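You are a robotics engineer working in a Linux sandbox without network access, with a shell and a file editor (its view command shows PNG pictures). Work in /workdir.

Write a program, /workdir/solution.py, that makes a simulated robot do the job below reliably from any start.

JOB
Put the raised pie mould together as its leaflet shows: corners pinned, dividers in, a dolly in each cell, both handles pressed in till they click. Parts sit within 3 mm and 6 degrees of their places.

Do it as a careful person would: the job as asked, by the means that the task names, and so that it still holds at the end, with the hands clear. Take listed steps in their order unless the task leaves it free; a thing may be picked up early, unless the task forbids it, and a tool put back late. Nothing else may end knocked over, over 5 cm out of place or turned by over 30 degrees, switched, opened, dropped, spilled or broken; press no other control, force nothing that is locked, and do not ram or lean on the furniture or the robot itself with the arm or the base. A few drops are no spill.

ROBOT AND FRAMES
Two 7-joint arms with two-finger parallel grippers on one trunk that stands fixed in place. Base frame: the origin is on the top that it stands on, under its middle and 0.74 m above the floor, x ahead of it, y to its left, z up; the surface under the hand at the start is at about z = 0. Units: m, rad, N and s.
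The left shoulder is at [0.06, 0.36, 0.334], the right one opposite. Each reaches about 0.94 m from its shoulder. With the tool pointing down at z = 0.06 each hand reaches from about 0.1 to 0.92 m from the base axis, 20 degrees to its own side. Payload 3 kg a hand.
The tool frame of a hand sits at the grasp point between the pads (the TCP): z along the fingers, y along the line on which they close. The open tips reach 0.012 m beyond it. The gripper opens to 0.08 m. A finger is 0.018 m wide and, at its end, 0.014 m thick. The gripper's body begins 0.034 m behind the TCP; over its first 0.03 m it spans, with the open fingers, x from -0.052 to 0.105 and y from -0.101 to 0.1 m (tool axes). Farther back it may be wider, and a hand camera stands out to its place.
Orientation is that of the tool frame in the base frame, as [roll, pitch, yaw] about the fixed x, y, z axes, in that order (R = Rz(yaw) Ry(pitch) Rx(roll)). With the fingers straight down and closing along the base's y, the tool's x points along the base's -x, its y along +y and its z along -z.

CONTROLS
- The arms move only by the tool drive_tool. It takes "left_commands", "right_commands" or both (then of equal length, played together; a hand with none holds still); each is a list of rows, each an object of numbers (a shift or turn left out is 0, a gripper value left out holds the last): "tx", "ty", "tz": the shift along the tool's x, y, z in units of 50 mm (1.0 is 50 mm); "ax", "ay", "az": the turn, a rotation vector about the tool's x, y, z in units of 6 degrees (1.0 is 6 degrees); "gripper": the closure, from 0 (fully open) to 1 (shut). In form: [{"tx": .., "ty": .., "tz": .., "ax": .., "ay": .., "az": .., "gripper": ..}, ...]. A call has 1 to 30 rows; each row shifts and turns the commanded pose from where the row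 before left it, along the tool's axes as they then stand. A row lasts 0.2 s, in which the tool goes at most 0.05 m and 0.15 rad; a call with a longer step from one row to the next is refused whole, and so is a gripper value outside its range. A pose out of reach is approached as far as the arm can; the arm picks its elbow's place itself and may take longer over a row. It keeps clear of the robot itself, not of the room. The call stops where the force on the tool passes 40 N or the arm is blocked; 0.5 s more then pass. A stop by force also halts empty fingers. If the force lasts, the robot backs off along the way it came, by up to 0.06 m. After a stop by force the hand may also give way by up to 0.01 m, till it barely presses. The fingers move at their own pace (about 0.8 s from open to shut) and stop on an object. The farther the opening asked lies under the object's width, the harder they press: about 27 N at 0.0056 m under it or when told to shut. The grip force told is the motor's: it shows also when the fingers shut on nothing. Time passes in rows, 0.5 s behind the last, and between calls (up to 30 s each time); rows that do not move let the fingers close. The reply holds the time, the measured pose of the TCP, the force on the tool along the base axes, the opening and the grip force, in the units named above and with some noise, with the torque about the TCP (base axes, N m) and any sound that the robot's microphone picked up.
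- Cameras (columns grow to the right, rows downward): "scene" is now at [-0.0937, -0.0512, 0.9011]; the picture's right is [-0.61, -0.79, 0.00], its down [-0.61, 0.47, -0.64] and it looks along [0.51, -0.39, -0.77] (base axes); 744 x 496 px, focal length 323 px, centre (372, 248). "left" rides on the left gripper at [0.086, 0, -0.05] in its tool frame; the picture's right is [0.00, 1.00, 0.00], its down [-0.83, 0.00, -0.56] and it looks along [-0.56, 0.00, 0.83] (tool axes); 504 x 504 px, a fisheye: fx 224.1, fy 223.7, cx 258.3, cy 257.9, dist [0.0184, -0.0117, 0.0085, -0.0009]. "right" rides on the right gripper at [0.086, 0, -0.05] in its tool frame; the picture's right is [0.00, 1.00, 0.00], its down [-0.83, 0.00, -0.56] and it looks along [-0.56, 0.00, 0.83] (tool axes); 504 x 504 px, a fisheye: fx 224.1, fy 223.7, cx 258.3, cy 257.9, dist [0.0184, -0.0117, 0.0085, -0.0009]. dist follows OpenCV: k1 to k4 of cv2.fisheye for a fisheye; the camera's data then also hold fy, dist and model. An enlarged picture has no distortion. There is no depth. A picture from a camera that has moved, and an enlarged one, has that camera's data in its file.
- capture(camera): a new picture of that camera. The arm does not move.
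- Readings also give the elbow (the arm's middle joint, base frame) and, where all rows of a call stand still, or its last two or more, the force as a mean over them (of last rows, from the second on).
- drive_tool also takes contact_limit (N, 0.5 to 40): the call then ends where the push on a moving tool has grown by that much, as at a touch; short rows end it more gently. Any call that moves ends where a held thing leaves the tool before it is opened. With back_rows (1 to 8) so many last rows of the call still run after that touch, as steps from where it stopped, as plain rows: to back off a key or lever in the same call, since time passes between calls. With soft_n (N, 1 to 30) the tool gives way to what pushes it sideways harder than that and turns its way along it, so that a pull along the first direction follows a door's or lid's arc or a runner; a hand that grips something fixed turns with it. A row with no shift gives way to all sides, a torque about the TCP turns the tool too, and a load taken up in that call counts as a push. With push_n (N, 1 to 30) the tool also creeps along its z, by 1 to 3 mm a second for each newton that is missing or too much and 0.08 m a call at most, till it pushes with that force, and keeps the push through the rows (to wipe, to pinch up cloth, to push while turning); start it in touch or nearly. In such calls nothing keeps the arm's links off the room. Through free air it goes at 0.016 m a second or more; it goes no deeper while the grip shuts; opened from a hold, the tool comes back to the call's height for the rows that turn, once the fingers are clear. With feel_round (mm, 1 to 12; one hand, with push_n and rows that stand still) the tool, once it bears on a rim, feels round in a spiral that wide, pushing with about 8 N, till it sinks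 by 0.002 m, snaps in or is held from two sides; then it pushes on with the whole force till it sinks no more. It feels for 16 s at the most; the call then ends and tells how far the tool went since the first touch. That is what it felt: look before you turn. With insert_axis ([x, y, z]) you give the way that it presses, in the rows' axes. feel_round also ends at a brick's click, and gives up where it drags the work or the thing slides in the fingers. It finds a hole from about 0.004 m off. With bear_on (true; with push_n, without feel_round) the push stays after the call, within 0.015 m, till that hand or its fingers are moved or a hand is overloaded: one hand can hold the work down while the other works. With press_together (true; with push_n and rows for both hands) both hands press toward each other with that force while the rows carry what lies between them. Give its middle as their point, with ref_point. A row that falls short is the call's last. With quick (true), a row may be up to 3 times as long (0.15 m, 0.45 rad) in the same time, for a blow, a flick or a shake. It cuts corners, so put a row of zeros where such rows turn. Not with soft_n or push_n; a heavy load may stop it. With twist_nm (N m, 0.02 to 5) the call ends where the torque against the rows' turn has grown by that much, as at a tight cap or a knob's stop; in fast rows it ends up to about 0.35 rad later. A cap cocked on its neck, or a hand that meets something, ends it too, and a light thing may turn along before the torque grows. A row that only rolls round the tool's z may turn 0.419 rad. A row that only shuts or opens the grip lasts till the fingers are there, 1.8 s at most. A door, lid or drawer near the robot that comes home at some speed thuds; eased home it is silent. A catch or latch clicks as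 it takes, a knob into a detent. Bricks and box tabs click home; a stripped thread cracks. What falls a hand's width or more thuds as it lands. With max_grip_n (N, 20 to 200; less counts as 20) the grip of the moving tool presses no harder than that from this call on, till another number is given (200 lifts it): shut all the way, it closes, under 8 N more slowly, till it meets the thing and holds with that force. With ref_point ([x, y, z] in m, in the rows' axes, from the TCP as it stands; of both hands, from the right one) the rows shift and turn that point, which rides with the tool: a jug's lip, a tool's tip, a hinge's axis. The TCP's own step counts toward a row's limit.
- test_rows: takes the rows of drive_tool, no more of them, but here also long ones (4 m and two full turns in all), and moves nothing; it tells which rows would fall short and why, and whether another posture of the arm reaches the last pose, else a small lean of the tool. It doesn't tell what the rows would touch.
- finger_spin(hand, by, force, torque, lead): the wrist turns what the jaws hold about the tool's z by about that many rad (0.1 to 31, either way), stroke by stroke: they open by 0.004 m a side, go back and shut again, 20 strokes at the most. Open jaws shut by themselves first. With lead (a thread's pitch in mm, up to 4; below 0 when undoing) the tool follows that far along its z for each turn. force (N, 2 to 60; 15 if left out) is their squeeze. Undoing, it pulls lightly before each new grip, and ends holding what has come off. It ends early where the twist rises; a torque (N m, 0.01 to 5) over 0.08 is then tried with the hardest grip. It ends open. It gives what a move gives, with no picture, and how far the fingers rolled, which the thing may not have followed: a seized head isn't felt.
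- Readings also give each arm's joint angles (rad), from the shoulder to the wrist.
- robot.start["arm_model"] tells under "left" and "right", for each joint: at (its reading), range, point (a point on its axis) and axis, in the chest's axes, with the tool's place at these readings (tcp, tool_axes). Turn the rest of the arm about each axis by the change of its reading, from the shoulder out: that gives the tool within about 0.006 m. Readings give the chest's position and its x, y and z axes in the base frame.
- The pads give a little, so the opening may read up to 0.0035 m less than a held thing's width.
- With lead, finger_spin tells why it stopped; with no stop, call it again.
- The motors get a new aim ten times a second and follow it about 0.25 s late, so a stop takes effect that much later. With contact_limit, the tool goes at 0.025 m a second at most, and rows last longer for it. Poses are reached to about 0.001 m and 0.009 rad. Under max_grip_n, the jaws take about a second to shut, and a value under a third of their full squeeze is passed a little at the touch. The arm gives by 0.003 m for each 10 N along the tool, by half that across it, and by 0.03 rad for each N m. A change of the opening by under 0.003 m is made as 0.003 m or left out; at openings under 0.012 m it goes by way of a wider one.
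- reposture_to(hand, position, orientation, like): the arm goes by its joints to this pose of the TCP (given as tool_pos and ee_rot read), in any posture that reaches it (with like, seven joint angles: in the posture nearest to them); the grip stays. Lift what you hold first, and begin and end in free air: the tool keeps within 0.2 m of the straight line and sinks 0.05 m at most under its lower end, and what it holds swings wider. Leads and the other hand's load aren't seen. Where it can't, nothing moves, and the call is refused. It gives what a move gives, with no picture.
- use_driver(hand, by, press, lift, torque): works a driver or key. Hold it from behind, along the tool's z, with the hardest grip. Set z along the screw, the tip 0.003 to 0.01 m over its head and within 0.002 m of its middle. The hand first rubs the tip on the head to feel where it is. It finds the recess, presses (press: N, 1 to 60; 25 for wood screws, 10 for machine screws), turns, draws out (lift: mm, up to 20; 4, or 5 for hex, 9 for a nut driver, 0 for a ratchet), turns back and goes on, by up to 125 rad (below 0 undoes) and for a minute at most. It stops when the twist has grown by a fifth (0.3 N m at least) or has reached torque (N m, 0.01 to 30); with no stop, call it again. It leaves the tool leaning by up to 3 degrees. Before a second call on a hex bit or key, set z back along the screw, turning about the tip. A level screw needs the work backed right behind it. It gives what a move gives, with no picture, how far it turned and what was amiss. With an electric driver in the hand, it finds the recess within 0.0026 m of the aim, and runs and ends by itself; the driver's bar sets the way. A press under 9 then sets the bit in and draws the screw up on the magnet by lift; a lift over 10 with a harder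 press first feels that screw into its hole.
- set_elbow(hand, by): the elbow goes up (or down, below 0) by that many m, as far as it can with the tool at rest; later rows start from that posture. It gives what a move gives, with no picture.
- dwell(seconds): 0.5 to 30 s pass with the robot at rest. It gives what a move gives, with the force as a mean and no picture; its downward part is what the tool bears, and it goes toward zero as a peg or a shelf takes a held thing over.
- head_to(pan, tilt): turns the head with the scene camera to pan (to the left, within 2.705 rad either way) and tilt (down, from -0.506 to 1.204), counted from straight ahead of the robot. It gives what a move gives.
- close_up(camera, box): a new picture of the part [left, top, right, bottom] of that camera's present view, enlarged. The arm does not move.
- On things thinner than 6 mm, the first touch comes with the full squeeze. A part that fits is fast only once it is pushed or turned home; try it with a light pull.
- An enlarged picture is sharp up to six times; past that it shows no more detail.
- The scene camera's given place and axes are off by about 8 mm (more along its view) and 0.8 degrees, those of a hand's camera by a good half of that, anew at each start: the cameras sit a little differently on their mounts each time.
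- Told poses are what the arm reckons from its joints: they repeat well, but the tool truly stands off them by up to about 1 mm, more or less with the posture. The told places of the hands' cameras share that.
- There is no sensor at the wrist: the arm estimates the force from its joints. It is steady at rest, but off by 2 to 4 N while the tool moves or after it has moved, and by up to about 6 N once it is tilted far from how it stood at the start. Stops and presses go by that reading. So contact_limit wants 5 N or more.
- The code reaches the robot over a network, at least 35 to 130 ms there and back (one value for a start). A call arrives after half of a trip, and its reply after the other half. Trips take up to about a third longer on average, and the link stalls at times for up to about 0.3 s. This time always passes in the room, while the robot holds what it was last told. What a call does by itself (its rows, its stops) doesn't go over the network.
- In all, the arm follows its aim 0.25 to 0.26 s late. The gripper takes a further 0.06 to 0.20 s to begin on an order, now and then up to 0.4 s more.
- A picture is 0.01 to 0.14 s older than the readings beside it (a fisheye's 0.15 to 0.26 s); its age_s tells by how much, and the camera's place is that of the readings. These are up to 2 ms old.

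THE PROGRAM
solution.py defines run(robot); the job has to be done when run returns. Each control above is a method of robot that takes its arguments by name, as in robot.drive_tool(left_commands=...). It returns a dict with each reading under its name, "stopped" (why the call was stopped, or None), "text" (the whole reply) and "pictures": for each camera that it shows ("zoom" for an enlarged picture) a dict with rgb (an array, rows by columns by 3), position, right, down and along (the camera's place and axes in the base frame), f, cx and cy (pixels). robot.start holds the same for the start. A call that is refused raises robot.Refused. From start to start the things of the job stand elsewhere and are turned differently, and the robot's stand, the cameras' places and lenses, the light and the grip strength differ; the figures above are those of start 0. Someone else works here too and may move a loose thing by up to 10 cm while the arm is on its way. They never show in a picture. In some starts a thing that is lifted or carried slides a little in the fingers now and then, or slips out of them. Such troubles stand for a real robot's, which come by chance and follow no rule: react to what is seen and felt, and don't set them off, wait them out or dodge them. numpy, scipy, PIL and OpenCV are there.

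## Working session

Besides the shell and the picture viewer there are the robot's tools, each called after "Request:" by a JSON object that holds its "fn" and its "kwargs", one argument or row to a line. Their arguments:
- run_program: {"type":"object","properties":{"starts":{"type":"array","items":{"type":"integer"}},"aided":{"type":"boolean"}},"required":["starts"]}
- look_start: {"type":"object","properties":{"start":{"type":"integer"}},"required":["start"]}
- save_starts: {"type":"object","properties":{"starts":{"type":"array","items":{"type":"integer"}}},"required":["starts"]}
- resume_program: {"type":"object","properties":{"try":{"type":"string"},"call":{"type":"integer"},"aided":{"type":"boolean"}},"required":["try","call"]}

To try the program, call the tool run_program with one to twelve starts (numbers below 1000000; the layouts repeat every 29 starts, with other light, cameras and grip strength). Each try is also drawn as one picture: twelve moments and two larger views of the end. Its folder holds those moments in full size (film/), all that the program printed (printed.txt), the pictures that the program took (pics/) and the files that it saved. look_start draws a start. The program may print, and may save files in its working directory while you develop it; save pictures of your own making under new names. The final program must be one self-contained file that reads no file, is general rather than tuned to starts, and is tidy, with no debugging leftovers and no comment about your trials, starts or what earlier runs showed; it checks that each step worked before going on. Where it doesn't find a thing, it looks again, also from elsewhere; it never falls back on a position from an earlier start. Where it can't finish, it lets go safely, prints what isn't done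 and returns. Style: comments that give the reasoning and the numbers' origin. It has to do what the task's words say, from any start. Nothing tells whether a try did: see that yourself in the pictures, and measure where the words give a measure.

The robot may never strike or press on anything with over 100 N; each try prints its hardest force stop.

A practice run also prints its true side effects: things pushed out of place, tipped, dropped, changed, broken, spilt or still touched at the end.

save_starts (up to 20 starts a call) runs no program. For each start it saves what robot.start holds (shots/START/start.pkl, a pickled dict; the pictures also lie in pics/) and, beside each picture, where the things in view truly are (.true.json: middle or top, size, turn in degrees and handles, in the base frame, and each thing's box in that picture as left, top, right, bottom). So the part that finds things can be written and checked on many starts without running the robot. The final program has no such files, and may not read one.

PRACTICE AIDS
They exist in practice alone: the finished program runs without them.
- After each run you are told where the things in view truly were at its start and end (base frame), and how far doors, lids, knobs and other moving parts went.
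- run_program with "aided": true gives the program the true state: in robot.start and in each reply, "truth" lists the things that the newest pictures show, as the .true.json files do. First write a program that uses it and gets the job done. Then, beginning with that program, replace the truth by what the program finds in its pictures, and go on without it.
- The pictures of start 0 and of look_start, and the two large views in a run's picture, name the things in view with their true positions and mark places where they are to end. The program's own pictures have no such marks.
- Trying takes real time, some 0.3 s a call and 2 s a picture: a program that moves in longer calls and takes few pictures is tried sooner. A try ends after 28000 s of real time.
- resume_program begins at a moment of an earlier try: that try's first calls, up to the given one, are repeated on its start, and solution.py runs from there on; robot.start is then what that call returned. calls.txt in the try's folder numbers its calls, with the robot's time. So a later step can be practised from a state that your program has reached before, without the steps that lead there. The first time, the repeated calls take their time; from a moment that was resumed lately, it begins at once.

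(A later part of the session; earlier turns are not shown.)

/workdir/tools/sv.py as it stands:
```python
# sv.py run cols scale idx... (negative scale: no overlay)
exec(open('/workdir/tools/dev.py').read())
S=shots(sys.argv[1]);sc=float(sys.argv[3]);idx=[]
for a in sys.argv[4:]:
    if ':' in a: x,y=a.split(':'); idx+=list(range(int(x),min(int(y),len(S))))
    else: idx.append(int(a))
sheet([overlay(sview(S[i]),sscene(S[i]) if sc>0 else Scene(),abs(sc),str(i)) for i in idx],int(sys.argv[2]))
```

Request:
{"fn": "run_program", "kwargs": {
  "starts": [67,81,55,37,40,42,43,46,48,49,50,53]
}}

```text
start 67: the program ran to its end; ended at 277 s after 235 calls; force stops 0; side effects: mould end is still touched; picture: runs/016_start67/film.png
truly, at the start (base frame, m): mould base middle [0.272, -0.398, 0.007], turned 175.0 degrees; long mould wall middle [0.351, -0.081, 0.044], turned -97.0 degrees; short mould wall middle [0.298, -0.018, 0.044], turned -97.0 degrees; copper divider middle [0.238, -0.011, 0.048], turned -97.0 degrees; long mould wall middle [0.41, -0.088, 0.044], turned -97.0 degrees; short mould wall middle [0.285, -0.13, 0.044], turned -97.0 degrees; copper divider middle [0.225, -0.122, 0.048], turned -97.0 degrees; corner pin middle [0.426, -0.525, 0.048], turned -89.0 degrees; corner pin middle [0.426, -0.568, 0.048], turned -89.0 degrees; corner pin middle [0.472, -0.523, 0.048], turned -89.0 degrees; corner pin middle [0.472, -0.567, 0.048], turned -89.0 degrees; pie dolly middle [0.189, -0.534, 0.045], turned -35.0 degrees; pie dolly middle [0.547, -0.598, 0.045], turned -131.0 degrees; pie dolly middle [0.29, -0.564, 0.045], turned -4.0 degrees; mould handle middle [0.381, -0.506, 0.043], turned 1.0 degrees; mould handle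 middle [0.382, -0.588, 0.043], turned 1.0 degrees
truly, at the end (base frame, m): mould base middle [0.345, -0.406, 0.007], turned 175.0 degrees; long mould wall middle [0.351, -0.081, 0.044], turned -97.0 degrees; short mould wall middle [0.434, -0.415, 0.04], turned 85.0 degrees; copper divider middle [0.238, -0.011, 0.048], turned -97.0 degrees; long mould wall middle [0.41, -0.088, 0.044], turned -97.0 degrees; short mould wall middle [0.26, -0.392, 0.059], turned 85.0 degrees; copper divider middle [0.225, -0.122, 0.048], turned -97.0 degrees; corner pin middle [0.426, -0.525, 0.048], turned -89.0 degrees; corner pin middle [0.426, -0.568, 0.048], turned -89.0 degrees; corner pin middle [0.472, -0.523, 0.048], turned -89.0 degrees; corner pin middle [0.472, -0.567, 0.048], turned -89.0 degrees; pie dolly middle [0.189, -0.534, 0.045], turned -35.0 degrees; pie dolly middle [0.547, -0.598, 0.045], turned -131.0 degrees; pie dolly middle [0.29, -0.564, 0.045], turned -4.0 degrees; mould handle middle [0.381, -0.506, 0.043], turned 1.0 degrees; mould handle middle [0.382, -0.588, 0.043], turned 1.0 degrees
Starting a step again: the arm fell short.
Starting a step again: the arm fell short.
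Starting a step again: the arm fell short.
Starting a step again: the arm fell short.
Traceback (most recent call last):
  File "solution.py", line 1828, in run
    try: _run(robot)
         ~~~~^^^^^^^
  File "solution.py", line 1810, in run
    Job(robot).assemble()
    ~~~~~~~~~~~~~~~~~~~^^
  File "solution.py", line 1803, in assemble
    part = self.persist(lambda: self.move_part(kind))
  File "solution.py", line 1776, in persist
    raise Trouble(trouble)
<run_path>.Trouble: the arm fell short

start 81: the program ran to its end; ended at 686 s after 487 calls; force stops 0; side effects: none; picture: runs/016_start81/film.png
truly, at the start (base frame, m): mould base middle [0.354, -0.098, 0.007], turned 7.0 degrees; long mould wall middle [0.323, 0.09, 0.044], turned -88.0 degrees; short mould wall middle [0.26, 0.144, 0.044], turned -88.0 degrees; copper divider middle [0.2, 0.141, 0.048], turned -88.0 degrees; long mould wall middle [0.383, 0.093, 0.044], turned -88.0 degrees; short mould wall middle [0.265, 0.032, 0.044], turned -88.0 degrees; copper divider middle [0.205, 0.029, 0.048], turned -88.0 degrees; corner pin middle [0.344, -0.451, 0.048], turned -81.0 degrees; corner pin middle [0.35, -0.494, 0.048], turned -81.0 degrees; corner pin middle [0.39, -0.443, 0.048], turned -81.0 degrees; corner pin middle [0.395, -0.486, 0.048], turned -81.0 degrees; pie dolly middle [0.152, -0.212, 0.045], turned -2.0 degrees; pie dolly middle [0.296, -0.282, 0.045], turned -178.0 degrees; pie dolly middle [0.144, -0.509, 0.045], turned 146.0 degrees; mould handle middle [0.297, -0.438, 0.043], turned 9.0 degrees; mould handle middle [0.309, -0.519, 0.043], turned 9.0 degrees
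truly, at the end (base frame, m): mould base middle [0.354, -0.098, 0.007], turned 7.0 degrees; long mould wall middle [0.358, -0.13, 0.04], turned -173.0 degrees; short mould wall middle [0.443, -0.088, 0.04], turned -83.0 degrees; copper divider middle [0.383, -0.095, 0.053], turned -83.0 degrees; long mould wall middle [0.35, -0.066, 0.04], turned 7.0 degrees; short mould wall middle [0.265, -0.109, 0.04], turned -83.0 degrees; copper divider middle [0.325, -0.101, 0.053], turned -83.0 degrees; corner pin middle [0.447, -0.119, 0.049], turned -38.0 degrees; corner pin middle [0.269, -0.14, 0.049], turned -84.0 degrees; corner pin middle [0.44, -0.056, 0.049], turned -39.0 degrees; corner pin middle [0.261, -0.077, 0.049], turned -38.0 degrees; pie dolly middle [0.415, -0.091, 0.059], turned -83.0 degrees; pie dolly middle [0.355, -0.098, 0.059], turned -173.0 degrees; pie dolly middle [0.294, -0.105, 0.059], turned -174.0 degrees; mould handle middle [0.473, -0.084, 0.025], turned 7.0 degrees; mould handle middle [0.235, -0.112, 0.025], turned -173.0 degrees
Starting a step again: the long wall stops 10 mm above its place.

start 55: the program ran to its end; ended at 499 s after 368 calls; force stops 0; side effects: none; picture: runs/016_start55/film.png
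truly, at the start (base frame, m): mould base middle [0.363, -0.192, 0.007], turned -79.0 degrees; long mould wall middle [0.355, 0.105, 0.044], turned -85.0 degrees; short mould wall middle [0.29, 0.156, 0.044], turned -85.0 degrees; copper divider middle [0.23, 0.15, 0.048], turned -85.0 degrees; long mould wall middle [0.415, 0.111, 0.044], turned -85.0 degrees; short mould wall middle [0.301, 0.044, 0.044], turned -85.0 degrees; copper divider middle [0.241, 0.039, 0.048], turned -85.0 degrees; corner pin middle [0.352, -0.429, 0.048], turned -108.0 degrees; corner pin middle [0.338, -0.47, 0.048], turned -108.0 degrees; corner pin middle [0.396, -0.443, 0.048], turned -108.0 degrees; corner pin middle [0.382, -0.484, 0.048], turned -108.0 degrees; pie dolly middle [0.163, -0.24, 0.045], turned -85.0 degrees; pie dolly middle [0.215, -0.103, 0.045], turned -59.0 degrees; pie dolly middle [0.164, -0.507, 0.045], turned 86.0 degrees; mould handle middle [0.316, -0.396, 0.043], turned -18.0 degrees; mould handle middle [0.29, -0.474, 0.043], turned -18.0 degrees
truly, at the end (base frame, m): mould base middle [0.362, -0.192, 0.007], turned -79.0 degrees; long mould wall middle [0.33, -0.199, 0.04], turned 101.0 degrees; short mould wall middle [0.345, -0.104, 0.04], turned -169.0 degrees; copper divider middle [0.357, -0.164, 0.053], turned -169.0 degrees; long mould wall middle [0.396, -0.186, 0.04], turned -79.0 degrees; short mould wall middle [0.38, -0.281, 0.04], turned -169.0 degrees; copper divider middle [0.37, -0.221, 0.061], turned -169.0 degrees; corner pin middle [0.378, -0.098, 0.049], turned -33.0 degrees; corner pin middle [0.313, -0.11, 0.049], turned -103.0 degrees; corner pin middle [0.413, -0.275, 0.049], turned -85.0 degrees; corner pin middle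 [0.347, -0.287, 0.049], turned -147.0 degrees; pie dolly middle [0.163, -0.24, 0.045], turned -85.0 degrees; pie dolly middle [0.215, -0.103, 0.045], turned -59.0 degrees; pie dolly middle [0.164, -0.507, 0.045], turned 86.0 degrees; mould handle middle [0.316, -0.396, 0.043], turned -18.0 degrees; mould handle middle [0.29, -0.474, 0.043], turned -18.0 degrees
Starting a step again: the long wall stops 10 mm above its place.
Starting a step again: the divider does not sit in its place.
Starting a step again: the divider is not to be seen.
Starting a step again: the divider is not to be seen.
Starting a step again: the divider is not to be seen.
Traceback (most recent call last):
  File "solution.py", line 1828, in run
    try: _run(robot)
         ~~~~^^^^^^^
  File "solution.py", line 1810, in run
    Job(robot).assemble()
    ~~~~~~~~~~~~~~~~~~~^^
  File "solution.py", line 1803, in assemble
    part = self.persist(lambda: self.move_part(kind))
  File "solution.py", line 1776, in persist
    raise Trouble(trouble)
<run_path>.Trouble: the divider is not to be seen

start 37: the program ran to its end; ended at 128 s after 94 calls; force stops 0; side effects: none; picture: runs/016_start37/film.png
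truly, at the start (base frame, m): mould base middle [0.277, -0.462, 0.007], turned -5.0 degrees; long mould wall middle [0.286, -0.164, 0.044], turned -77.0 degrees; short mould wall middle [0.215, -0.123, 0.044], turned -77.0 degrees; copper divider middle [0.157, -0.136, 0.048], turned -77.0 degrees; long mould wall middle [0.345, -0.15, 0.044], turned -77.0 degrees; short mould wall middle [0.24, -0.232, 0.044], turned -77.0 degrees; copper divider middle [0.182, -0.245, 0.048], turned -77.0 degrees; corner pin middle [0.424, -0.619, 0.048], turned -78.0 degrees; corner pin middle [0.432, -0.661, 0.048], turned -78.0 degrees; corner pin middle [0.469, -0.608, 0.048], turned -78.0 degrees; corner pin middle [0.477, -0.651, 0.048], turned -78.0 degrees; pie dolly middle [0.447, -0.326, 0.045], turned -96.0 degrees; pie dolly middle [0.187, -0.609, 0.045], turned 44.0 degrees; pie dolly middle [0.298, -0.665, 0.045], turned 15.0 degrees; mould handle middle [0.376, -0.608, 0.043], turned 12.0 degrees; mould handle middle [0.393, -0.689, 0.043], turned 12.0 degrees
truly, at the end (base frame, m): mould base middle [0.277, -0.462, 0.007], turned -5.0 degrees; long mould wall middle [0.286, -0.164, 0.044], turned -77.0 degrees; short mould wall middle [0.215, -0.123, 0.044], turned -77.0 degrees; copper divider middle [0.157, -0.136, 0.048], turned -77.0 degrees; long mould wall middle [0.345, -0.15, 0.044], turned -77.0 degrees; short mould wall middle [0.24, -0.232, 0.044], turned -77.0 degrees; copper divider middle [0.182, -0.245, 0.048], turned -77.0 degrees; corner pin middle [0.424, -0.619, 0.048], turned -78.0 degrees; corner pin middle [0.432, -0.661, 0.048], turned -78.0 degrees; corner pin middle [0.469, -0.608, 0.048], turned -78.0 degrees; corner pin middle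 [0.477, -0.651, 0.048], turned -78.0 degrees; pie dolly middle [0.447, -0.326, 0.045], turned -96.0 degrees; pie dolly middle [0.187, -0.609, 0.045], turned 44.0 degrees; pie dolly middle [0.298, -0.665, 0.045], turned 15.0 degrees; mould handle middle [0.376, -0.608, 0.043], turned 12.0 degrees; mould handle middle [0.393, -0.689, 0.043], turned 12.0 degrees
Starting a step again: the base is not to be seen.
Starting a step again: the base is not to be seen.
Starting a step again: the base is not to be seen.
Starting a step again: the base is not to be seen.
Traceback (most recent call last):
  File "solution.py", line 1828, in run
    try: _run(robot)
         ~~~~^^^^^^^
  File "solution.py", line 1810, in run
    Job(robot).assemble()
    ~~~~~~~~~~~~~~~~~~~^^
  File "solution.py", line 1800, in assemble
    self.persist(self.prepare)
    ~~~~~~~~~~~~^^^^^^^^^^^^^^
  File "solution.py", line 1776, in persist
    raise Trouble(trouble)
<run_path>.Trouble: the base is not to be seen

start 40: the program ran to its end; ended at 720 s after 493 calls; force stops 0; side effects: none; picture: runs/016_start40/film.png
truly, at the start (base frame, m): mould base middle [0.289, -0.246, 0.007], turned -8.0 degrees; long mould wall middle [0.381, -0.005, 0.044], turned -81.0 degrees; short mould wall middle [0.313, 0.04, 0.044], turned -81.0 degrees; copper divider middle [0.254, 0.031, 0.048], turned -81.0 degrees; long mould wall middle [0.44, 0.005, 0.044], turned -81.0 degrees; short mould wall middle [0.331, -0.07, 0.044], turned -81.0 degrees; copper divider middle [0.272, -0.08, 0.048], turned -81.0 degrees; corner pin middle [0.334, -0.545, 0.048], turned -82.0 degrees; corner pin middle [0.339, -0.588, 0.048], turned -82.0 degrees; corner pin middle [0.38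, -0.538, 0.048], turned -82.0 degrees; corner pin middle [0.385, -0.581, 0.048], turned -82.0 degrees; pie dolly middle [0.214, -0.535, 0.045], turned -5.0 degrees; pie dolly middle [0.334, -0.375, 0.045], turned 173.0 degrees; pie dolly middle [0.445, -0.449, 0.045], turned -99.0 degrees; mould handle middle [0.287, -0.532, 0.043], turned 8.0 degrees; mould handle middle [0.298, -0.613, 0.043], turned 8.0 degrees
truly, at the end (base frame, m): mould base middle [0.332, -0.251, 0.007], turned -10.0 degrees; long mould wall middle [0.327, -0.282, 0.04], turned 170.0 degrees; short mould wall middle [0.421, -0.266, 0.04], turned -99.0 degrees; copper divider middle [0.361, -0.256, 0.053], turned -100.0 degrees; long mould wall middle [0.337, -0.22, 0.04], turned -10.0 degrees; short mould wall middle [0.244, -0.236, 0.04], turned -100.0 degrees; copper divider middle [0.303, -0.246, 0.053], turned -100.0 degrees; corner pin middle [0.416, -0.298, 0.049], turned -55.0 degrees; corner pin middle [0.239, -0.267, 0.049], turned -98.0 degrees; corner pin middle [0.426, -0.235, 0.049], turned -55.0 degrees; corner pin middle [0.249, -0.204, 0.049], turned -76.0 degrees; pie dolly middle [0.274, -0.242, 0.059], turned -9.0 degrees; pie dolly middle [0.392, -0.261, 0.059], turned 170.0 degrees; pie dolly middle [0.333, -0.251, 0.059], turned -100.0 degrees; mould handle middle [0.451, -0.271, 0.025], turned -10.0 degrees; mould handle middle [0.214, -0.231, 0.025], turned 171.0 degrees
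Starting a step again: the long wall stops 10 mm above its place.

start 42: the program ran to its end; ended at 711 s after 501 calls; force stops 0; side effects: none; picture: runs/016_start42/film.png
truly, at the start (base frame, m): mould base middle [0.318, -0.467, 0.007], turned -9.0 degrees; long mould wall middle [0.323, -0.184, 0.044], turned -87.0 degrees; short mould wall middle [0.26, -0.132, 0.044], turned -87.0 degrees; copper divider middle [0.2, -0.135, 0.048], turned -87.0 degrees; long mould wall middle [0.383, -0.181, 0.044], turned -87.0 degrees; short mould wall middle [0.266, -0.244, 0.044], turned -87.0 degrees; copper divider middle [0.206, -0.247, 0.048], turned -87.0 degrees; corner pin middle [0.32, -0.668, 0.048], turned -126.0 degrees; corner pin middle [0.294, -0.702, 0.048], turned -126.0 degrees; corner pin middle [0.358, -0.694, 0.048], turned -126.0 degrees; corner pin middle [0.331, -0.729, 0.048], turned -126.0 degrees; pie dolly middle [0.163, -0.612, 0.045], turned 56.0 degrees; pie dolly middle [0.134, -0.749, 0.045], turned 114.0 degrees; pie dolly middle [0.506, -0.765, 0.045], turned 19.0 degrees; mould handle middle [0.295, -0.626, 0.043], turned -36.0 degrees; mould handle middle [0.247, -0.692, 0.043], turned -36.0 degrees
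truly, at the end (base frame, m): mould base middle [0.325, -0.512, 0.007], turned -9.0 degrees; long mould wall middle [0.331, -0.479, 0.04], turned -9.0 degrees; short mould wall middle [0.414, -0.526, 0.04], turned -99.0 degrees; copper divider middle [0.354, -0.517, 0.053], turned 80.0 degrees; long mould wall middle [0.32, -0.545, 0.04], turned 171.0 degrees; short mould wall middle [0.237, -0.498, 0.04], turned -99.0 degrees; copper divider middle [0.296, -0.509, 0.059], turned 83.0 degrees; corner pin middle [0.231, -0.531, 0.049], turned -168.0 degrees; corner pin middle [0.42, -0.493, 0.049], turned -144.0 degrees; pie dolly middle [0.384, -0.522, 0.059], turned 81.0 degrees; pie dolly middle [0.326, -0.512, 0.059], turned 171.0 degrees; pie dolly middle [0.266, -0.503, 0.059], turned -100.0 degrees; mould handle middle [0.468, -0.53, 0.018], turned 171.0 degrees; mould handle middle [0.247, -0.691, 0.043], turned -36.0 degrees; pin block middle [0.309, -0.686, 0.016], turned -126.0 degrees; pie mould leaflet middle [0.587, -0.442, 0.133], turned -91.0 degrees
Starting a step again: the divider does not sit in its place.
Starting a step again: the divider is not to be seen.
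Starting a step again: the divider is not to be seen.
Starting a step again: the base is not where it was.
Starting a step again: the base is not where it was.
Starting a step again: the base is not where it was.
Starting a step again: the handle does not sit in its place.
Traceback (most recent call last):
  File "solution.py", line 1828, in run
    try: _run(robot)
         ~~~~^^^^^^^
  File "solution.py", line 1810, in run
    Job(robot).assemble()
    ~~~~~~~~~~~~~~~~~~~^^
  File "solution.py", line 1803, in assemble
    part = self.persist(lambda: self.move_part(kind))
  File "solution.py", line 1776, in persist
    raise Trouble(trouble)
<run_path>.Trouble: the handle is not to be seen

start 43: the program ran to its end; ended at 574 s after 404 calls; force stops 0; side effects: none; picture: runs/016_start43/film.png
truly, at the start (base frame, m): mould base middle [0.241, -0.177, 0.007], turned -174.0 degrees; long mould wall middle [0.394, 0.104, 0.044], turned -82.0 degrees; short mould wall middle [0.327, 0.151, 0.044], turned -82.0 degrees; copper divider middle [0.267, 0.142, 0.048], turned -82.0 degrees; long mould wall middle [0.454, 0.113, 0.044], turned -82.0 degrees; short mould wall middle [0.343, 0.04, 0.044], turned -82.0 degrees; copper divider middle [0.284, 0.031, 0.048], turned -82.0 degrees; corner pin middle [0.439, -0.403, 0.048], turned -97.0 degrees; corner pin middle [0.433, -0.446, 0.048], turned -97.0 degrees; corner pin middle [0.485, -0.408, 0.048], turned -97.0 degrees; corner pin middle [0.479, -0.451, 0.048], turned -97.0 degrees; pie dolly middle [0.444, -0.546, 0.045], turned -127.0 degrees; pie dolly middle [0.281, -0.368, 0.045], turned -146.0 degrees; pie dolly middle [0.252, -0.457, 0.045], turned -77.0 degrees; mould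 handle middle [0.397, -0.378, 0.043], turned -7.0 degrees; mould handle middle [0.387, -0.459, 0.043], turned -7.0 degrees
truly, at the end (base frame, m): mould base middle [0.283, -0.172, 0.007], turned -174.0 degrees; long mould wall middle [0.287, -0.205, 0.04], turned -174.0 degrees; short mould wall middle [0.372, -0.162, 0.04], turned -84.0 degrees; copper divider middle [0.312, -0.169, 0.053], turned -83.0 degrees; long mould wall middle [0.279, -0.138, 0.04], turned 6.0 degrees; short mould wall middle [0.193, -0.181, 0.04], turned -84.0 degrees; copper divider middle [0.254, -0.173, 0.059], turned -85.0 degrees; corner pin middle [0.369, -0.129, 0.049], turned -39.0 degrees; corner pin middle [0.19, -0.147, 0.049], turned -58.0 degrees; corner pin middle [0.376, -0.195, 0.049], turned -39.0 degrees; corner pin middle [0.197, -0.214, 0.049], turned -104.0 degrees; pie dolly middle [0.281, -0.368, 0.045], turned -146.0 degrees; pie dolly middle [0.252, -0.457, 0.045], turned -77.0 degrees; mould handle middle [0.397, -0.377, 0.043], turned -7.0 degrees; mould wall stand middle [0.364, 0.1, 0.009], turned -82.0 degrees; yellow lollipop middle [0.283, 0.272, 0.039], turned -90.0 degrees
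Starting a step again: the hand was stopped on its way up.
Starting a step again: the divider does not sit in its place.
Starting a step again: the fingers shut to 0.0 mm on the divider.
Starting a step again: the fingers shut to 0.0 mm on the divider.
Starting a step again: the fingers shut to 0.0 mm on the divider.
Traceback (most recent call last):
  File "solution.py", line 1828, in run
    try: _run(robot)
         ~~~~^^^^^^^
  File "solution.py", line 1810, in run
    Job(robot).assemble()
    ~~~~~~~~~~~~~~~~~~~^^
  File "solution.py", line 1803, in assemble
    part = self.persist(lambda: self.move_part(kind))
  File "solution.py", line 1776, in persist
    raise Trouble(trouble)
<run_path>.Trouble: the fingers shut to 0.0 mm on the divider

start 46: the program ran to its end; ended at 834 s after 583 calls; force stops 0; side effects: none; picture: runs/016_start46/film.png
truly, at the start (base frame, m): mould base middle [0.294, -0.469, 0.007], turned -172.0 degrees; long mould wall middle [0.31, -0.204, 0.044], turned -94.0 degrees; short mould wall middle [0.254, -0.144, 0.044], turned -94.0 degrees; copper divider middle [0.194, -0.141, 0.048], turned -94.0 degrees; long mould wall middle [0.37, -0.208, 0.044], turned -94.0 degrees; short mould wall middle [0.247, -0.256, 0.044], turned -94.0 degrees; copper divider middle [0.187, -0.252, 0.048], turned -94.0 degrees; corner pin middle [0.412, -0.736, 0.048], turned -77.0 degrees; corner pin middle [0.421, -0.778, 0.048], turned -77.0 degrees; corner pin middle [0.457, -0.725, 0.048], turned -77.0 degrees; corner pin middle [0.466, -0.768, 0.048], turned -77.0 degrees; pie dolly middle [0.146, -0.768, 0.045], turned 165.0 degrees; pie dolly middle [0.131, -0.61, 0.045], turned 151.0 degrees; pie dolly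 middle [0.293, -0.791, 0.045], turned -38.0 degrees; mould handle middle [0.364, -0.727, 0.043], turned 13.0 degrees; mould handle middle [0.382, -0.807, 0.043], turned 13.0 degrees
truly, at the end (base frame, m): mould base middle [0.324, -0.463, 0.007], turned -173.0 degrees; long mould wall middle [0.328, -0.495, 0.04], turned -173.0 degrees; short mould wall middle [0.413, -0.452, 0.04], turned 97.0 degrees; copper divider middle [0.353, -0.459, 0.053], turned 97.0 degrees; long mould wall middle [0.32, -0.431, 0.04], turned 7.0 degrees; short mould wall middle [0.235, -0.474, 0.04], turned 97.0 degrees; copper divider middle [0.295, -0.467, 0.053], turned 97.0 degrees; corner pin middle [0.409, -0.421, 0.049], turned -13.0 degrees; corner pin middle [0.417, -0.484, 0.049], turned -38.0 degrees; pie dolly middle [0.325, -0.464, 0.059], turned 97.0 degrees; pie dolly middle [0.384, -0.456, 0.059], turned -173.0 degrees; pie dolly middle [0.265, -0.471, 0.059], turned -83.0 degrees; mould handle middle [0.468, -0.442, 0.017], turned -173.0 degrees; mould handle middle [0.382, -0.807, 0.043], turned 13.0 degrees; pin block middle [0.419, -0.756, 0.016], turned -77.0 degrees; pie mould leaflet middle [0.63, -0.457, 0.133], turned -91.0 degrees
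Starting a step again: the long wall stops 11 mm above its place.
Starting a step again: the long wall stops 7 mm above its place.
Starting a step again: the handle does not sit in its place.
Starting a step again: the handle is not to be seen.
Starting a step again: the handle is not to be seen.
Starting a step again: the handle is not to be seen.
Traceback (most recent call last):
  File "solution.py", line 1828, in run
    try: _run(robot)
         ~~~~^^^^^^^
  File "solution.py", line 1810, in run
    Job(robot).assemble()
    ~~~~~~~~~~~~~~~~~~~^^
  File "solution.py", line 1803, in assemble
    part = self.persist(lambda: self.move_part(kind))
  File "solution.py", line 1776, in persist
    raise Trouble(trouble)
<run_path>.Trouble: the handle is not to be seen

start 48: the program ran to its end; ended at 327 s after 290 calls; force stops 0; side effects: mould end is still touched; picture: runs/016_start48/film.png
truly, at the start (base frame, m): mould base middle [0.304, -0.428, 0.007], turned -10.0 degrees; long mould wall middle [0.292, -0.186, 0.044], turned -97.0 degrees; short mould wall middle [0.239, -0.123, 0.044], turned -97.0 degrees; copper divider middle [0.179, -0.116, 0.048], turned -97.0 degrees; long mould wall middle [0.351, -0.194, 0.044], turned -97.0 degrees; short mould wall middle [0.225, -0.234, 0.044], turned -97.0 degrees; copper divider middle [0.166, -0.227, 0.048], turned -97.0 degrees; corner pin middle [0.368, -0.593, 0.048], turned -79.0 degrees; corner pin middle [0.375, -0.636, 0.048], turned -79.0 degrees; corner pin middle [0.414, -0.584, 0.048], turned -79.0 degrees; corner pin middle [0.421, -0.627, 0.048], turned -79.0 degrees; pie dolly middle [0.598, -0.654, 0.045], turned -90.0 degrees; pie dolly middle [0.121,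 -0.519, 0.045], turned 91.0 degrees; mould handle middle [0.32, -0.582, 0.043], turned 11.0 degrees; mould handle middle [0.336, -0.662, 0.043], turned 11.0 degrees; pin block middle [0.374, -0.614, 0.016], turned -79.0 degrees
truly, at the end (base frame, m): mould base middle [0.331, -0.433, 0.007], turned -8.0 degrees; long mould wall middle [0.292, -0.186, 0.044], turned -97.0 degrees; short mould wall middle [0.42, -0.446, 0.04], turned 82.0 degrees; copper divider middle [0.179, -0.116, 0.048], turned -97.0 degrees; long mould wall middle [0.351, -0.194, 0.044], turned -97.0 degrees; short mould wall middle [0.247, -0.435, 0.067], turned 76.0 degrees; copper divider middle [0.166, -0.227, 0.048], turned -97.0 degrees; corner pin middle [0.368, -0.593, 0.048], turned -79.0 degrees; corner pin middle [0.375, -0.636, 0.048], turned -79.0 degrees; corner pin middle [0.414, -0.584, 0.048], turned -79.0 degrees; corner pin middle [0.421, -0.627, 0.048], turned -79.0 degrees; pie dolly middle [0.076, -0.588, 0.045], turned 19.0 degrees; pie dolly middle [0.598, -0.654, 0.045], turned -90.0 degrees; pie dolly middle [0.121, -0.519, 0.045], turned 91.0 degrees; mould handle middle [0.32, -0.582, 0.043], turned 11.0 degrees; mould handle middle [0.336, -0.662, 0.043], turned 11.0 degrees
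Starting a step again: the arm fell short.
Starting a step again: the arm fell short.
Starting a step again: the arm fell short.
Starting a step again: the arm fell short.
Starting a step again: the arm fell short.
Starting a step again: the arm fell short.
Traceback (most recent call last):
  File "solution.py", line 1828, in run
    try: _run(robot)
         ~~~~^^^^^^^
  File "solution.py", line 1810, in run
    Job(robot).assemble()
    ~~~~~~~~~~~~~~~~~~~^^
  File "solution.py", line 1803, in assemble
    part = self.persist(lambda: self.move_part(kind))
  File "solution.py", line 1776, in persist
    raise Trouble(trouble)
<run_path>.Trouble: the arm fell short

start 49: the program ran to its end; ended at 834 s after 612 calls; force stops 0; side effects: none; picture: runs/016_start49/film.png
truly, at the start (base frame, m): mould base middle [0.226, -0.31, 0.007], turned 93.0 degrees; long mould wall middle [0.413, -0.025, 0.044], turned -100.0 degrees; short mould wall middle [0.364, 0.041, 0.044], turned -100.0 degrees; copper divider middle [0.305, 0.051, 0.048], turned -100.0 degrees; long mould wall middle [0.472, -0.036, 0.044], turned -100.0 degrees; short mould wall middle [0.344, -0.07, 0.044], turned -100.0 degrees; copper divider middle [0.285, -0.059, 0.048], turned -100.0 degrees; corner pin middle [0.422, -0.555, 0.048], turned -103.0 degrees; corner pin middle [0.411, -0.597, 0.048], turned -103.0 degrees; corner pin middle [0.467, -0.565, 0.048], turned -103.0 degrees; corner pin middle [0.456, -0.607, 0.048], turned -103.0 degrees; pie dolly middle [0.382, -0.439, 0.045], turned -119.0 degrees; pie dolly middle [0.243, -0.528, 0.045], turned -130.0 degrees; pie dolly middle [0.391, -0.304, 0.045], turned -122.0 degrees; mould handle middle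 [0.383, -0.526, 0.043], turned -13.0 degrees; mould handle middle [0.364, -0.606, 0.043], turned -13.0 degrees
truly, at the end (base frame, m): mould base middle [0.266, -0.266, 0.007], turned 94.0 degrees; long mould wall middle [0.299, -0.264, 0.04], turned -86.0 degrees; short mould wall middle [0.26, -0.176, 0.04], turned 4.0 degrees; copper divider middle [0.265, -0.237, 0.053], turned -176.0 degrees; long mould wall middle [0.234, -0.269, 0.04], turned 94.0 degrees; short mould wall middle [0.273, -0.356, 0.04], turned 4.0 degrees; copper divider middle [0.269, -0.296, 0.053], turned -176.0 degrees; corner pin middle [0.292, -0.175, 0.049], turned -131.0 degrees; corner pin middle [0.305, -0.354, 0.049], turned 139.0 degrees; corner pin middle [0.228, -0.179, 0.049], turned -87.0 degrees; corner pin middle [0.241, -0.359, 0.049], turned 161.0 degrees; pie dolly middle [0.266, -0.266, 0.059], turned -86.0 degrees; pie dolly middle [0.271, -0.327, 0.059], turned -176.0 degrees; pie dolly middle [0.262, -0.205, 0.059], turned 3.0 degrees; mould handle middle [0.259, -0.146, 0.025], turned 94.0 degrees; mould handle middle [0.274, -0.413, 0.017], turned 93.0 degrees
Starting a step again: the pictures of the base do not agree.
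Starting a step again: the handle stops 8 mm above its place.
Starting a step again: the handle does not sit in its place.
Starting a step again: the handle is not to be seen.
Starting a step again: the handle is not to be seen.
Starting a step again: the handle is not to be seen.
Traceback (most recent call last):
  File "solution.py", line 1828, in run
    try: _run(robot)
         ~~~~^^^^^^^
  File "solution.py", line 1810, in run
    Job(robot).assemble()
    ~~~~~~~~~~~~~~~~~~~^^
  File "solution.py", line 1803, in assemble
    part = self.persist(lambda: self.move_part(kind))
  File "solution.py", line 1776, in persist
    raise Trouble(trouble)
<run_path>.Trouble: the handle is not to be seen

start 50: the program ran to its end; ended at 602 s after 431 calls; force stops 0; side effects: none; picture: runs/016_start50/film.png
truly, at the start (base frame, m): mould base middle [0.293, -0.367, 0.007], turned 18.0 degrees; long mould wall middle [0.346, -0.106, 0.044], turned -83.0 degrees; short mould wall middle [0.279, -0.058, 0.044], turned -83.0 degrees; copper divider middle [0.22, -0.066, 0.048], turned -83.0 degrees; long mould wall middle [0.406, -0.098, 0.044], turned -83.0 degrees; short mould wall middle [0.294, -0.169, 0.044], turned -83.0 degrees; copper divider middle [0.235, -0.177, 0.048], turned -83.0 degrees; corner pin middle [0.399, -0.588, 0.048], turned -89.0 degrees; corner pin middle [0.399, -0.631, 0.048], turned -89.0 degrees; corner pin middle [0.445, -0.586, 0.048], turned -89.0 degrees; corner pin middle [0.445, -0.63, 0.048], turned -89.0 degrees; pie dolly middle [0.385, -0.729, 0.045], turned 81.0 degrees; pie dolly middle [0.253, -0.581, 0.045], turned -88.0 degrees; mould handle middle [0.354, -0.569, 0.043], turned 1.0 degrees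; mould handle middle [0.356, -0.651, 0.043], turned 1.0 degrees; pin block middle [0.402, -0.609, 0.016], turned -89.0 degrees
truly, at the end (base frame, m): mould base middle [0.376, -0.34, 0.007], turned 18.0 degrees; long mould wall middle [0.365, -0.31, 0.04], turned 18.0 degrees; short mould wall middle [0.461, -0.312, 0.04], turned 108.0 degrees; copper divider middle [0.404, -0.331, 0.053], turned 109.0 degrees; long mould wall middle [0.386, -0.37, 0.04], turned -162.0 degrees; short mould wall middle [0.29, -0.368, 0.04], turned 108.0 degrees; copper divider middle [0.347, -0.349, 0.053], turned 109.0 degrees; corner pin middle [0.451, -0.282, 0.049], turned -27.0 degrees; corner pin middle [0.28, -0.338, 0.049], turned -95.0 degrees; corner pin middle [0.471, -0.342, 0.049], turned -27.0 degrees; corner pin middle [0.301, -0.399, 0.049], turned -95.0 degrees; pie dolly middle [0.318, -0.359, 0.059], turned 18.0 degrees; pie dolly middle [0.377, -0.34, 0.059], turned 18.0 degrees; pie dolly middle [0.432, -0.321, 0.059], turned 18.0 degrees; mould handle middle [0.325, -0.517, 0.008], turned 127.0 degrees; mould handle middle [0.356, -0.653, 0.043], turned 2.0 degrees
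Starting a step again: the handle has slipped out of the fingers.
Starting a step again: the handle is not to be seen.
Starting a step again: the handle is not to be seen.
Starting a step again: the handle is not to be seen.
Traceback (most recent call last):
  File "solution.py", line 1828, in run
    try: _run(robot)
         ~~~~^^^^^^^
  File "solution.py", line 1810, in run
    Job(robot).assemble()
    ~~~~~~~~~~~~~~~~~~~^^
  File "solution.py", line 1803, in assemble
    part = self.persist(lambda: self.move_part(kind))
  File "solution.py", line 1776, in persist
    raise Trouble(trouble)
<run_path>.Trouble: the handle is not to be seen

start 53: the program ran to its end; ended at 807 s after 604 calls; force stops 0; side effects: none; picture: runs/016_start53/film.png
truly, at the start (base frame, m): mould base middle [0.238, -0.291, 0.007], turned -93.0 degrees; long mould wall middle [0.246, 0.046, 0.044], turned -106.0 degrees; short mould wall middle [0.204, 0.116, 0.044], turned -106.0 degrees; copper divider middle [0.146, 0.133, 0.048], turned -106.0 degrees; long mould wall middle [0.304, 0.03, 0.044], turned -106.0 degrees; short mould wall middle [0.173, 0.008, 0.044], turned -106.0 degrees; copper divider middle [0.115, 0.025, 0.048], turned -106.0 degrees; corner pin middle [0.383, -0.425, 0.048], turned -84.0 degrees; corner pin middle [0.386, -0.468, 0.048], turned -84.0 degrees; corner pin middle [0.429, -0.419, 0.048], turned -84.0 degrees; corner pin middle [0.433, -0.462, 0.048], turned -84.0 degrees; pie dolly middle [0.405, -0.216, 0.045], turned 173.0 degrees; pie dolly middle [0.064, -0.201, 0.045], turned -65.0 degrees; pie dolly middle [0.179, -0.474, 0.045], turned -174.0 degrees; mould handle middle [0.336, -0.41, 0.043], turned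 6.0 degrees; mould handle middle [0.345, -0.492, 0.043], turned 6.0 degrees
truly, at the end (base frame, m): mould base middle [0.285, -0.221, 0.007], turned -90.0 degrees; long mould wall middle [0.317, -0.221, 0.04], turned -90.0 degrees; short mould wall middle [0.286, -0.131, 0.04], turned 179.0 degrees; copper divider middle [0.285, -0.191, 0.053], turned 0.0 degrees; long mould wall middle [0.253, -0.221, 0.04], turned 89.0 degrees; short mould wall middle [0.284, -0.311, 0.04], turned 179.0 degrees; copper divider middle [0.285, -0.251, 0.053], turned 180.0 degrees; corner pin middle [0.254, -0.13, 0.049], turned -88.0 degrees; corner pin middle [0.252, -0.311, 0.049], turned -91.0 degrees; corner pin middle [0.317, -0.132, 0.049], turned -68.0 degrees; corner pin middle [0.317, -0.311, 0.049], turned -90.0 degrees; pie dolly middle [0.285, -0.22, 0.059], turned 180.0 degrees; pie dolly middle [0.286, -0.161, 0.059], turned 0.0 degrees; pie dolly middle [0.284, -0.28, 0.059], turned -180.0 degrees; mould handle middle [0.286, -0.101, 0.025], turned 89.0 degrees; mould handle middle [0.284, -0.341, 0.025], turned -91.0 degrees
Starting a step again: the long wall stops 9 mm above its place.
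Starting a step again: the long wall stops 10 mm above its place.
```

```bash
cd /workdir && cat > tools/lg.sh <<'E'
#!/bin/bash
# lg.sh RUN from to
f=$(ls -d /workdir/runs/*$1 | tail -1)/log.txt
grep -v "score\|route\|leaflet" $f | awk -v a=$2 -v b=$3 '{n=substr($1,2)+0} n>=a&&n<=b' | sed 's/  */ /g' | cut -c1-${4:-150}
E
chmod +x tools/lg.sh; tools/lg.sh 016_start81 18 42 | grep -v "fit dolly\|fit block"
```

```text
[18] fit short wall [ 0.4 -0.3 -0.3 3. 5.3 0.1] sup 0.49 n 415
[18] MOVE long wall base [0. 0.032] cost 0.6 lean 0.20 [ 1.5 0.3 -0.6 2.1 0.1 1. -0.7] [ 1.5 -0.2 -0.7 2.7 -0.6 0.5 -2. ] t 90.0
[19] fit rack [ 0.7 -0.6 -1. 1.7 -7.2 0.7] sup 0.73 n 1632
[20] fit long wall [-1. -0.6 -0.2 0.1 7.1 0.1] sup 0.62 n 420
[20] miss [-0.1 0.1 0.5] lag [-0.3 0.6] [1. 1. 4.] [-3. -0.5 1.7]
[20] gap 0.004 [-2.9 -0.4 1.8]
[21] fit long wall held [ 0.6 -0.4 -0.3 0.2 2. 4. ] sup 0.60 n 338
[21] fit long wall held [ 0.8 -0.4 -2.3 -1.2 -16.4 4.2] sup 0.62 n 339
[21] fit base [-0. 0.2 -0.3 -0. -0.2 -6.3] sup 0.65 n 379
[22] fit long wall held [-0. 0.1 -0.3 -2.8 -3.6 -0.7] sup 0.63 n 341
[22] fit long wall held [ 0.1 0. -1.8 -3.3 -15.5 -0.7] sup 0.63 n 338
[22] fit base alone [-0.1 0.1 -0.3 0.3 0.9 1.8] sup 0.76 n 667
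[22] miss [ 0.6 -0.4 -0.1] lag [0.2 0.1] [-3. -4. -3.] [-2.5 0. -1.3]
[22] miss [-0.4 0.3 -0.1] lag [ 0.7 -0.4] [-3. -4. -2.] [-2.2 0. -0.5]
[22] miss [-0.1 0.2 -0. ] lag [0. 0.1] [-3. -4. -2.] [-2.6 -1.1 -0.1]
[22] seat [0.178 0.099 0.802] [-3.5 -1.7 6.6]
[23] fit long wall [ 0.9 0.2 0.3 -5. -9.6 1.2] sup 0.64 n 439
[23] tow 0 None None
[23] MOVE long wall base [ 0. -0.032] cost 0.5 lean 0.20 [ 0.5 0.2 0.6 2.2 -0.3 1. -0.3] [-0. -0.2 0.7 2.7 0.3 0.9 0.3] t 120.1
[24] fit rack [-0.9 1.1 -0.6 2.1 -0.8 2.1] sup 0.77 n 1231
[25] fit long wall [ 0.4 0.4 0.2 7. 10. -1.8] sup 0.58 n 431
[25] miss [ 0.3 -0.6 0.2] lag [-0. 0.1] [-4. 1. 2.] [-2.9 -0.6 0.9]
[25] gap 0.004 [-2.5 -0.6 1. ]
[26] fit long wall held [-0.5 -0.1 -0.5 12.4 12. -0.2] sup 0.63 n 341
[26] fit long wall held [ -0.2 -0.1 -3. -3.2 -13.4 -0.9] sup 0.61 n 342
[26] fit base [-0.4 0.1 0.1 -0.3 -0.4 5.6] sup 0.56 n 452
[27] fit long wall held [ 0.7 -0.1 -0.5 -13.7 -10.4 0.9] sup 0.59 n 335
[27] fit long wall held [ 0.9 -0.2 -2.4 -15.1 -30.5 1.8] sup 0.62 n 339
[27] fit base alone [ 0.4 -0.5 0.2 0.1 -0. -1.4] sup 0.74 n 447
[27] miss [-0.1 -0.2 -0.4] lag [ 0. -0.1] [-0. -4. 2.] [-4.4 0.1 2. ]
[27] miss [-0.3 0.3 0.4] lag [-0.1 -0.2] [-1. -4. 4.] [-3.9 0. -0.6]
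[27] seat [-0.134 0.262 6.605] [-1.8 -1.8 -0.8]
[28] fit long wall held [-0.5 0. -0.1 11.9 -4.8 0.2] sup 0.65 n 338
[28] fit long wall held [-0.4 -0. -0.5 10.6 -8.6 0.5] sup 0.65 n 334
[28] fit base [-0.3 -0.1 -0.1 0.1 -0.5 -2.5] sup 0.56 n 444
[29] fit long wall held [ 0.3 -0.3 -0.3 -10.9 -9. 0.9] sup 0.55 n 339
[29] fit long wall held [ 0.5 -0.4 -1.1 -12. -19. 1. ] sup 0.56 n 340
[29] fit base alone [ 0.4 -0.2 0. 0. -0. 0.2] sup 0.79 n 441
[29] miss [-0.6 0. 0.8] lag [ 0.1 -0.2] [-4. -2. 1.] [-2.5 -0.8 0.4]
[29] miss [-0.2 0. 0.3] lag [-0.6 -0.1] [-2. -1. -8.] [-3.3 -1.6 -0.6]
[29] seat [-0.065 0.142 9.248] [-3.9 -0.8 0.3]
[30] fit long wall held [ 0.4 0.5 -0.3 1. 0.3 0.3] sup 0.63 n 339
[30] fit long wall held [ 0.5 0.4 -1.3 -0.1 -8.9 0.7] sup 0.64 n 339
[30] fit base [-0.8 0.1 -0.2 -0.3 -0.4 0.2] sup 0.53 n 458
[31] fit long wall held [-0.4 -0.2 -0.1 2.3 -7. 1.9] sup 0.61 n 338
[31] fit long wall held [ -0.3 -0.3 -0.6 2. -14.2 3. ] sup 0.61 n 339
[31] fit base alone [ 0.6 -0.2 0. 0.1 -0.3 -0.5] sup 0.75 n 427
[31] miss [ 0.2 -0.7 0.1] lag [0.6 0.1] [4. 5. 5.] [-3.5 0.5 1.6]
[31] miss [ 0.5 0.2 -0. ] lag [ 0.6 -0.7] [4. 5. 5.] [-2.4 -0.8 0.1]
[31] miss [-0.2 -0.5 -0.3] lag [ 1. -0.2] [4. 5. 5.] [-1.1 -0.1 1. ]
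[31] seat [ 0.593 -0.327 9.828] [-1.1 0.2 1.9]
[32] fit long wall held [ 0. 0.1 -0.1 -5. -3.5 -3.5] sup 0.61 n 337
[32] fit long wall held [-0. 0.1 0.4 8.5 1.9 -1.2] sup 0.63 n 337
[32] fit base [-0.7 0.3 -0.6 -0.3 -0.2 -1. ] sup 0.52 n 454
[33] fit long wall held [-0.3 -0.3 0.3 14.6 1.1 1.8] sup 0.60 n 339
[33] fit long wall held [-0.2 -0.4 -0.4 4.8 -5.9 1.7] sup 0.60 n 337
[33] fit base alone [ 0.8 -0.2 0.2 -0.1 -0.2 1.1] sup 0.73 n 432
[33] miss [-1.1 0.5 0.3] lag [ 0.8 -0.3] [-2. -5. -1.] [-4.4 -1.8 0.2]
[33] miss [ 0.1 -0. -0.1] lag [-0.6 0.3] [-2. -5. -1.] [-2.9 -0.5 0.3]
[33] miss [ 0.2 -0.4 0.3] lag [-0.1 0. ] [-2. -3. -1.] [-4.3 -2.1 7.2]
[33] seat [-1.225 -0.552 9.56 ] [-3. -1.2 3.4]
[34] fit long wall held [ 0.4 0.1 -0.4 -11.8 3.1 -0.1] sup 0.64 n 342
[34] fit long wall held [ 0.5 0.1 -1.4 -12. -5.1 0.2] sup 0.66 n 341
[34] fit base [-0.7 -0.3 -0.2 -0.1 -0.3 -0.3] sup 0.54 n 468
[35] fit long wall held [-0.2 0. -0.3 -0.4 -2.7 0.5] sup 0.65 n 339
[35] fit long wall held [ 0.1 -0. -2.1 -9.2 -23.5 -2.7] sup 0.68 n 341
[35] fit base alone [ 0.7 -0.1 0.3 0.2 -0.1 -0.4] sup 0.71 n 359
[35] miss [ 0.1 0.3 -0.2] lag [0.1 0.4] [-5. -0. 1.] [-3.7 -0.5 -0.4]
[35] miss [ 0.6 0.5 -0.2] lag [0.1 0.6] [2. 4. 3.] [-2.7 -1.2 0.4]
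[35] miss [-0.6 -0.3 -0.1] lag [0.7 0.8] [2. 4. 3.] [-2.3 0.5 -0.3]
[35] seat [-0.971 0.862 9.66 ] [-2.3 1.2 1.4]
[36] fit long wall held [ 0.2 0.1 0. 2. -6.9 0.3] sup 0.65 n 337
[36] fit long wall held [ 0.2 0. 0.2 1.5 -6.5 0.2] sup 0.66 n 337
[36] fit base [-0.6 -0. -0.3 0.5 -0.4 1.1] sup 0.59 n 445
[37] fit long wall held [-0. 0. -0.3 -5.2 -0.5 -0.2] sup 0.56 n 333
[37] fit long wall held [ 0.1 -0. -1.6 -7.3 -13.8 -0.5] sup 0.58 n 338
[37] fit base alone [ 0.4 0.3 0.4 -0.1 -0. -0.9] sup 0.77 n 432
[37] miss [ 0.1 0.1 -0.3] lag [0.5 0.2] [-3. 2. 2.] [-2.3 0.7 1.2]
[37] miss [ 0.8 0.5 -0.5] lag [0.3 0.3] [-3. 2. 2.] [-3.3 0. 0.9]
[37] miss [-0.8 0.2 -0.4] lag [1. 0.6] [-3. 2. 2.] [-4.3 0. -0.1]
[37] miss [-0.2 0.3 -0.3] lag [-0.2 0.6] [-3. 2. 2.] [-2.7 -0.4 -1.9]
[37] seat [-0.369 -0.721 9.789] [-2.7 -0.2 -2. ]
[37] TROUBLE the long wall stops 10 mm above its place
[40] fit base [ 0.3 0.5 -1.4 0. -0.2 -3.3] sup 0.61 n 778
[40] fit rack [ 0.2 0.3 -0.1 0.4 -0.2 -4.2] sup 0.79 n 532
[40] MOVE long wall base [ 0. -0.032] cost 0.3 lean 0.23 [ 0.9 0.2 -0.1 1.8 0.2 1.4 0.7] [ 0.5 -0.2 0.1 2.6 0.2 0.9 0.4] t 218.9
[41] fit long wall held [ 0.1 0.2 0. 0.8 -4.8 -2. ] sup 0.58 n 341
[41] fit long wall held [ 0.1 0.1 -0. 0.3 -7.9 -1.9] sup 0.57 n 338
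[41] fit base [-0.5 -0.5 -0.1 -0.2 -0.3 2.4] sup 0.53 n 473
[42] fit long wall held [-0. -0.3 -0. -2.2 -4. 0.1] sup 0.54 n 336
[42] fit long wall held [ 0. -0.4 -0.1 12.9 -7.1 3.3] sup 0.58 n 337
[42] fit base alone [ 0.4 -0.3 0.2 -0.1 -0.1 1.1] sup 0.73 n 436
[42] miss [-0.1 0.4 -0.2] lag [ 0.7 -0.1] [ 2. -2. -2.] [-1.8 0.4 0.8]
[42] miss [ 0.1 -0. -0.4] lag [0.3 0.3] [ 2. -3. -2.] [-1.8 -0.4 0.9]
[42] seat [-0.316 -0.366 9.925] [-2. -0.3 2.5]
```

```bash
cd /workdir && python tools/sv.py 016_start81 2 1.3 26 36; tools/lg.sh 016_start81 43 50 | grep -v "fit dolly\|fit block"
```

```text
[43] fit long wall held [-0.2 0.3 -0.1 5.1 -0.2 1.1] sup 0.62 n 337
[43] fit long wall held [-0.2 0.3 -0.4 5.4 -3. 1.4] sup 0.62 n 340
[43] fit base [-0.2 0.3 -0.1 0.3 -0.5 2.1] sup 0.55 n 471
[44] fit long wall held [-0.2 -0.3 0.2 13.3 -1.4 3.1] sup 0.55 n 334
[44] fit long wall held [ 0.5 -0.1 2.7 10. -123.3 8.4] sup 0.47 n 316
[44] fit base alone [ 0.2 -0.3 0.2 -0. 0. -1.4] sup 0.78 n 365
[44] miss [-0.1 0. -0.1] lag [0.4 0.1] [-0. -1. 5.] [-3.9 -0.3 -1.6]
[44] miss [-0. 0.4 -0.2] lag [0.1 0.1] [-1. -3. 5.] [-2.4 -0.7 0.4]
[44] seat [-0.712 0.204 9.491] [-2. 0.2 1.5]
[45] fit long wall held [ 0.5 0.1 -0.2 -15.7 -0.8 -4.6] sup 0.63 n 342
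[45] fit long wall held [ 0.5 0.1 -0.4 -15.7 -5.1 -4.5] sup 0.63 n 336
[45] fit base [-1. -0.2 -0.2 0.3 -0.5 -2.5] sup 0.51 n 467
[46] fit long wall held [-0.4 -0.1 -0.1 3.3 1.1 3.5] sup 0.60 n 337
[46] fit long wall held [ 5.3 -0.1 0.6 4.9 -188.2 14. ] sup 0.44 n 326
[46] fit base alone [ 1.1 -0. 0.3 0.2 -0.1 0.7] sup 0.72 n 415
[46] miss [ 0.5 0.8 -0.5] lag [0.7 0.2] [-1. 8. 2.] [-1.7 -1.1 1.4]
[46] miss [ 0.4 -0.4 -0.5] lag [0.9 0.9] [-1. 8. 2.] [-1.8 -2. 0.7]
[46] miss [ 0.3 0.4 -0.4] lag [1.1 0.2] [-1. 8. 2.] [-1.3 -1.2 1.2]
[46] seat [1.141 0.183 1.357] [-1.9 -0.5 3.9]
[47] fit long wall [ 1. 0.3 0.2 6.5 -3.8 2.2] sup 0.65 n 419
[47] MOVE pin base [0.09 0.032] cost 0.7 lean 0.20 [ 0.2 -0.4 -0.5 2.7 -0.1 0.9 0.5] [ 0.7 0.1 -0.1 2.3 0.1 1. 0.4] t 260.0
[49] fit pin [ -0.2 0. 0.7 -26.8 4.7 5.6] sup 0.73 n 265
[49] miss [-0.1 0.4 -0.1] lag [ 0.5 -0.1] [ 2. 1. -3.] [-1.7 1. 1.6]
[49] gap 0.0126 [-1.7 1. 1.8]
[50] fit pin held [-0.4 -0.4 0.2 8.1 -1.2 0.7] sup 0.64 n 79
[50] fit pin held [-3. -0.4 2.1 7. 11.6 0.6] sup 0.61 n 78
[50] fit base [ 0.2 -0.3 -0.2 0.7 -0.7 -5.8] sup 0.59 n 722
```

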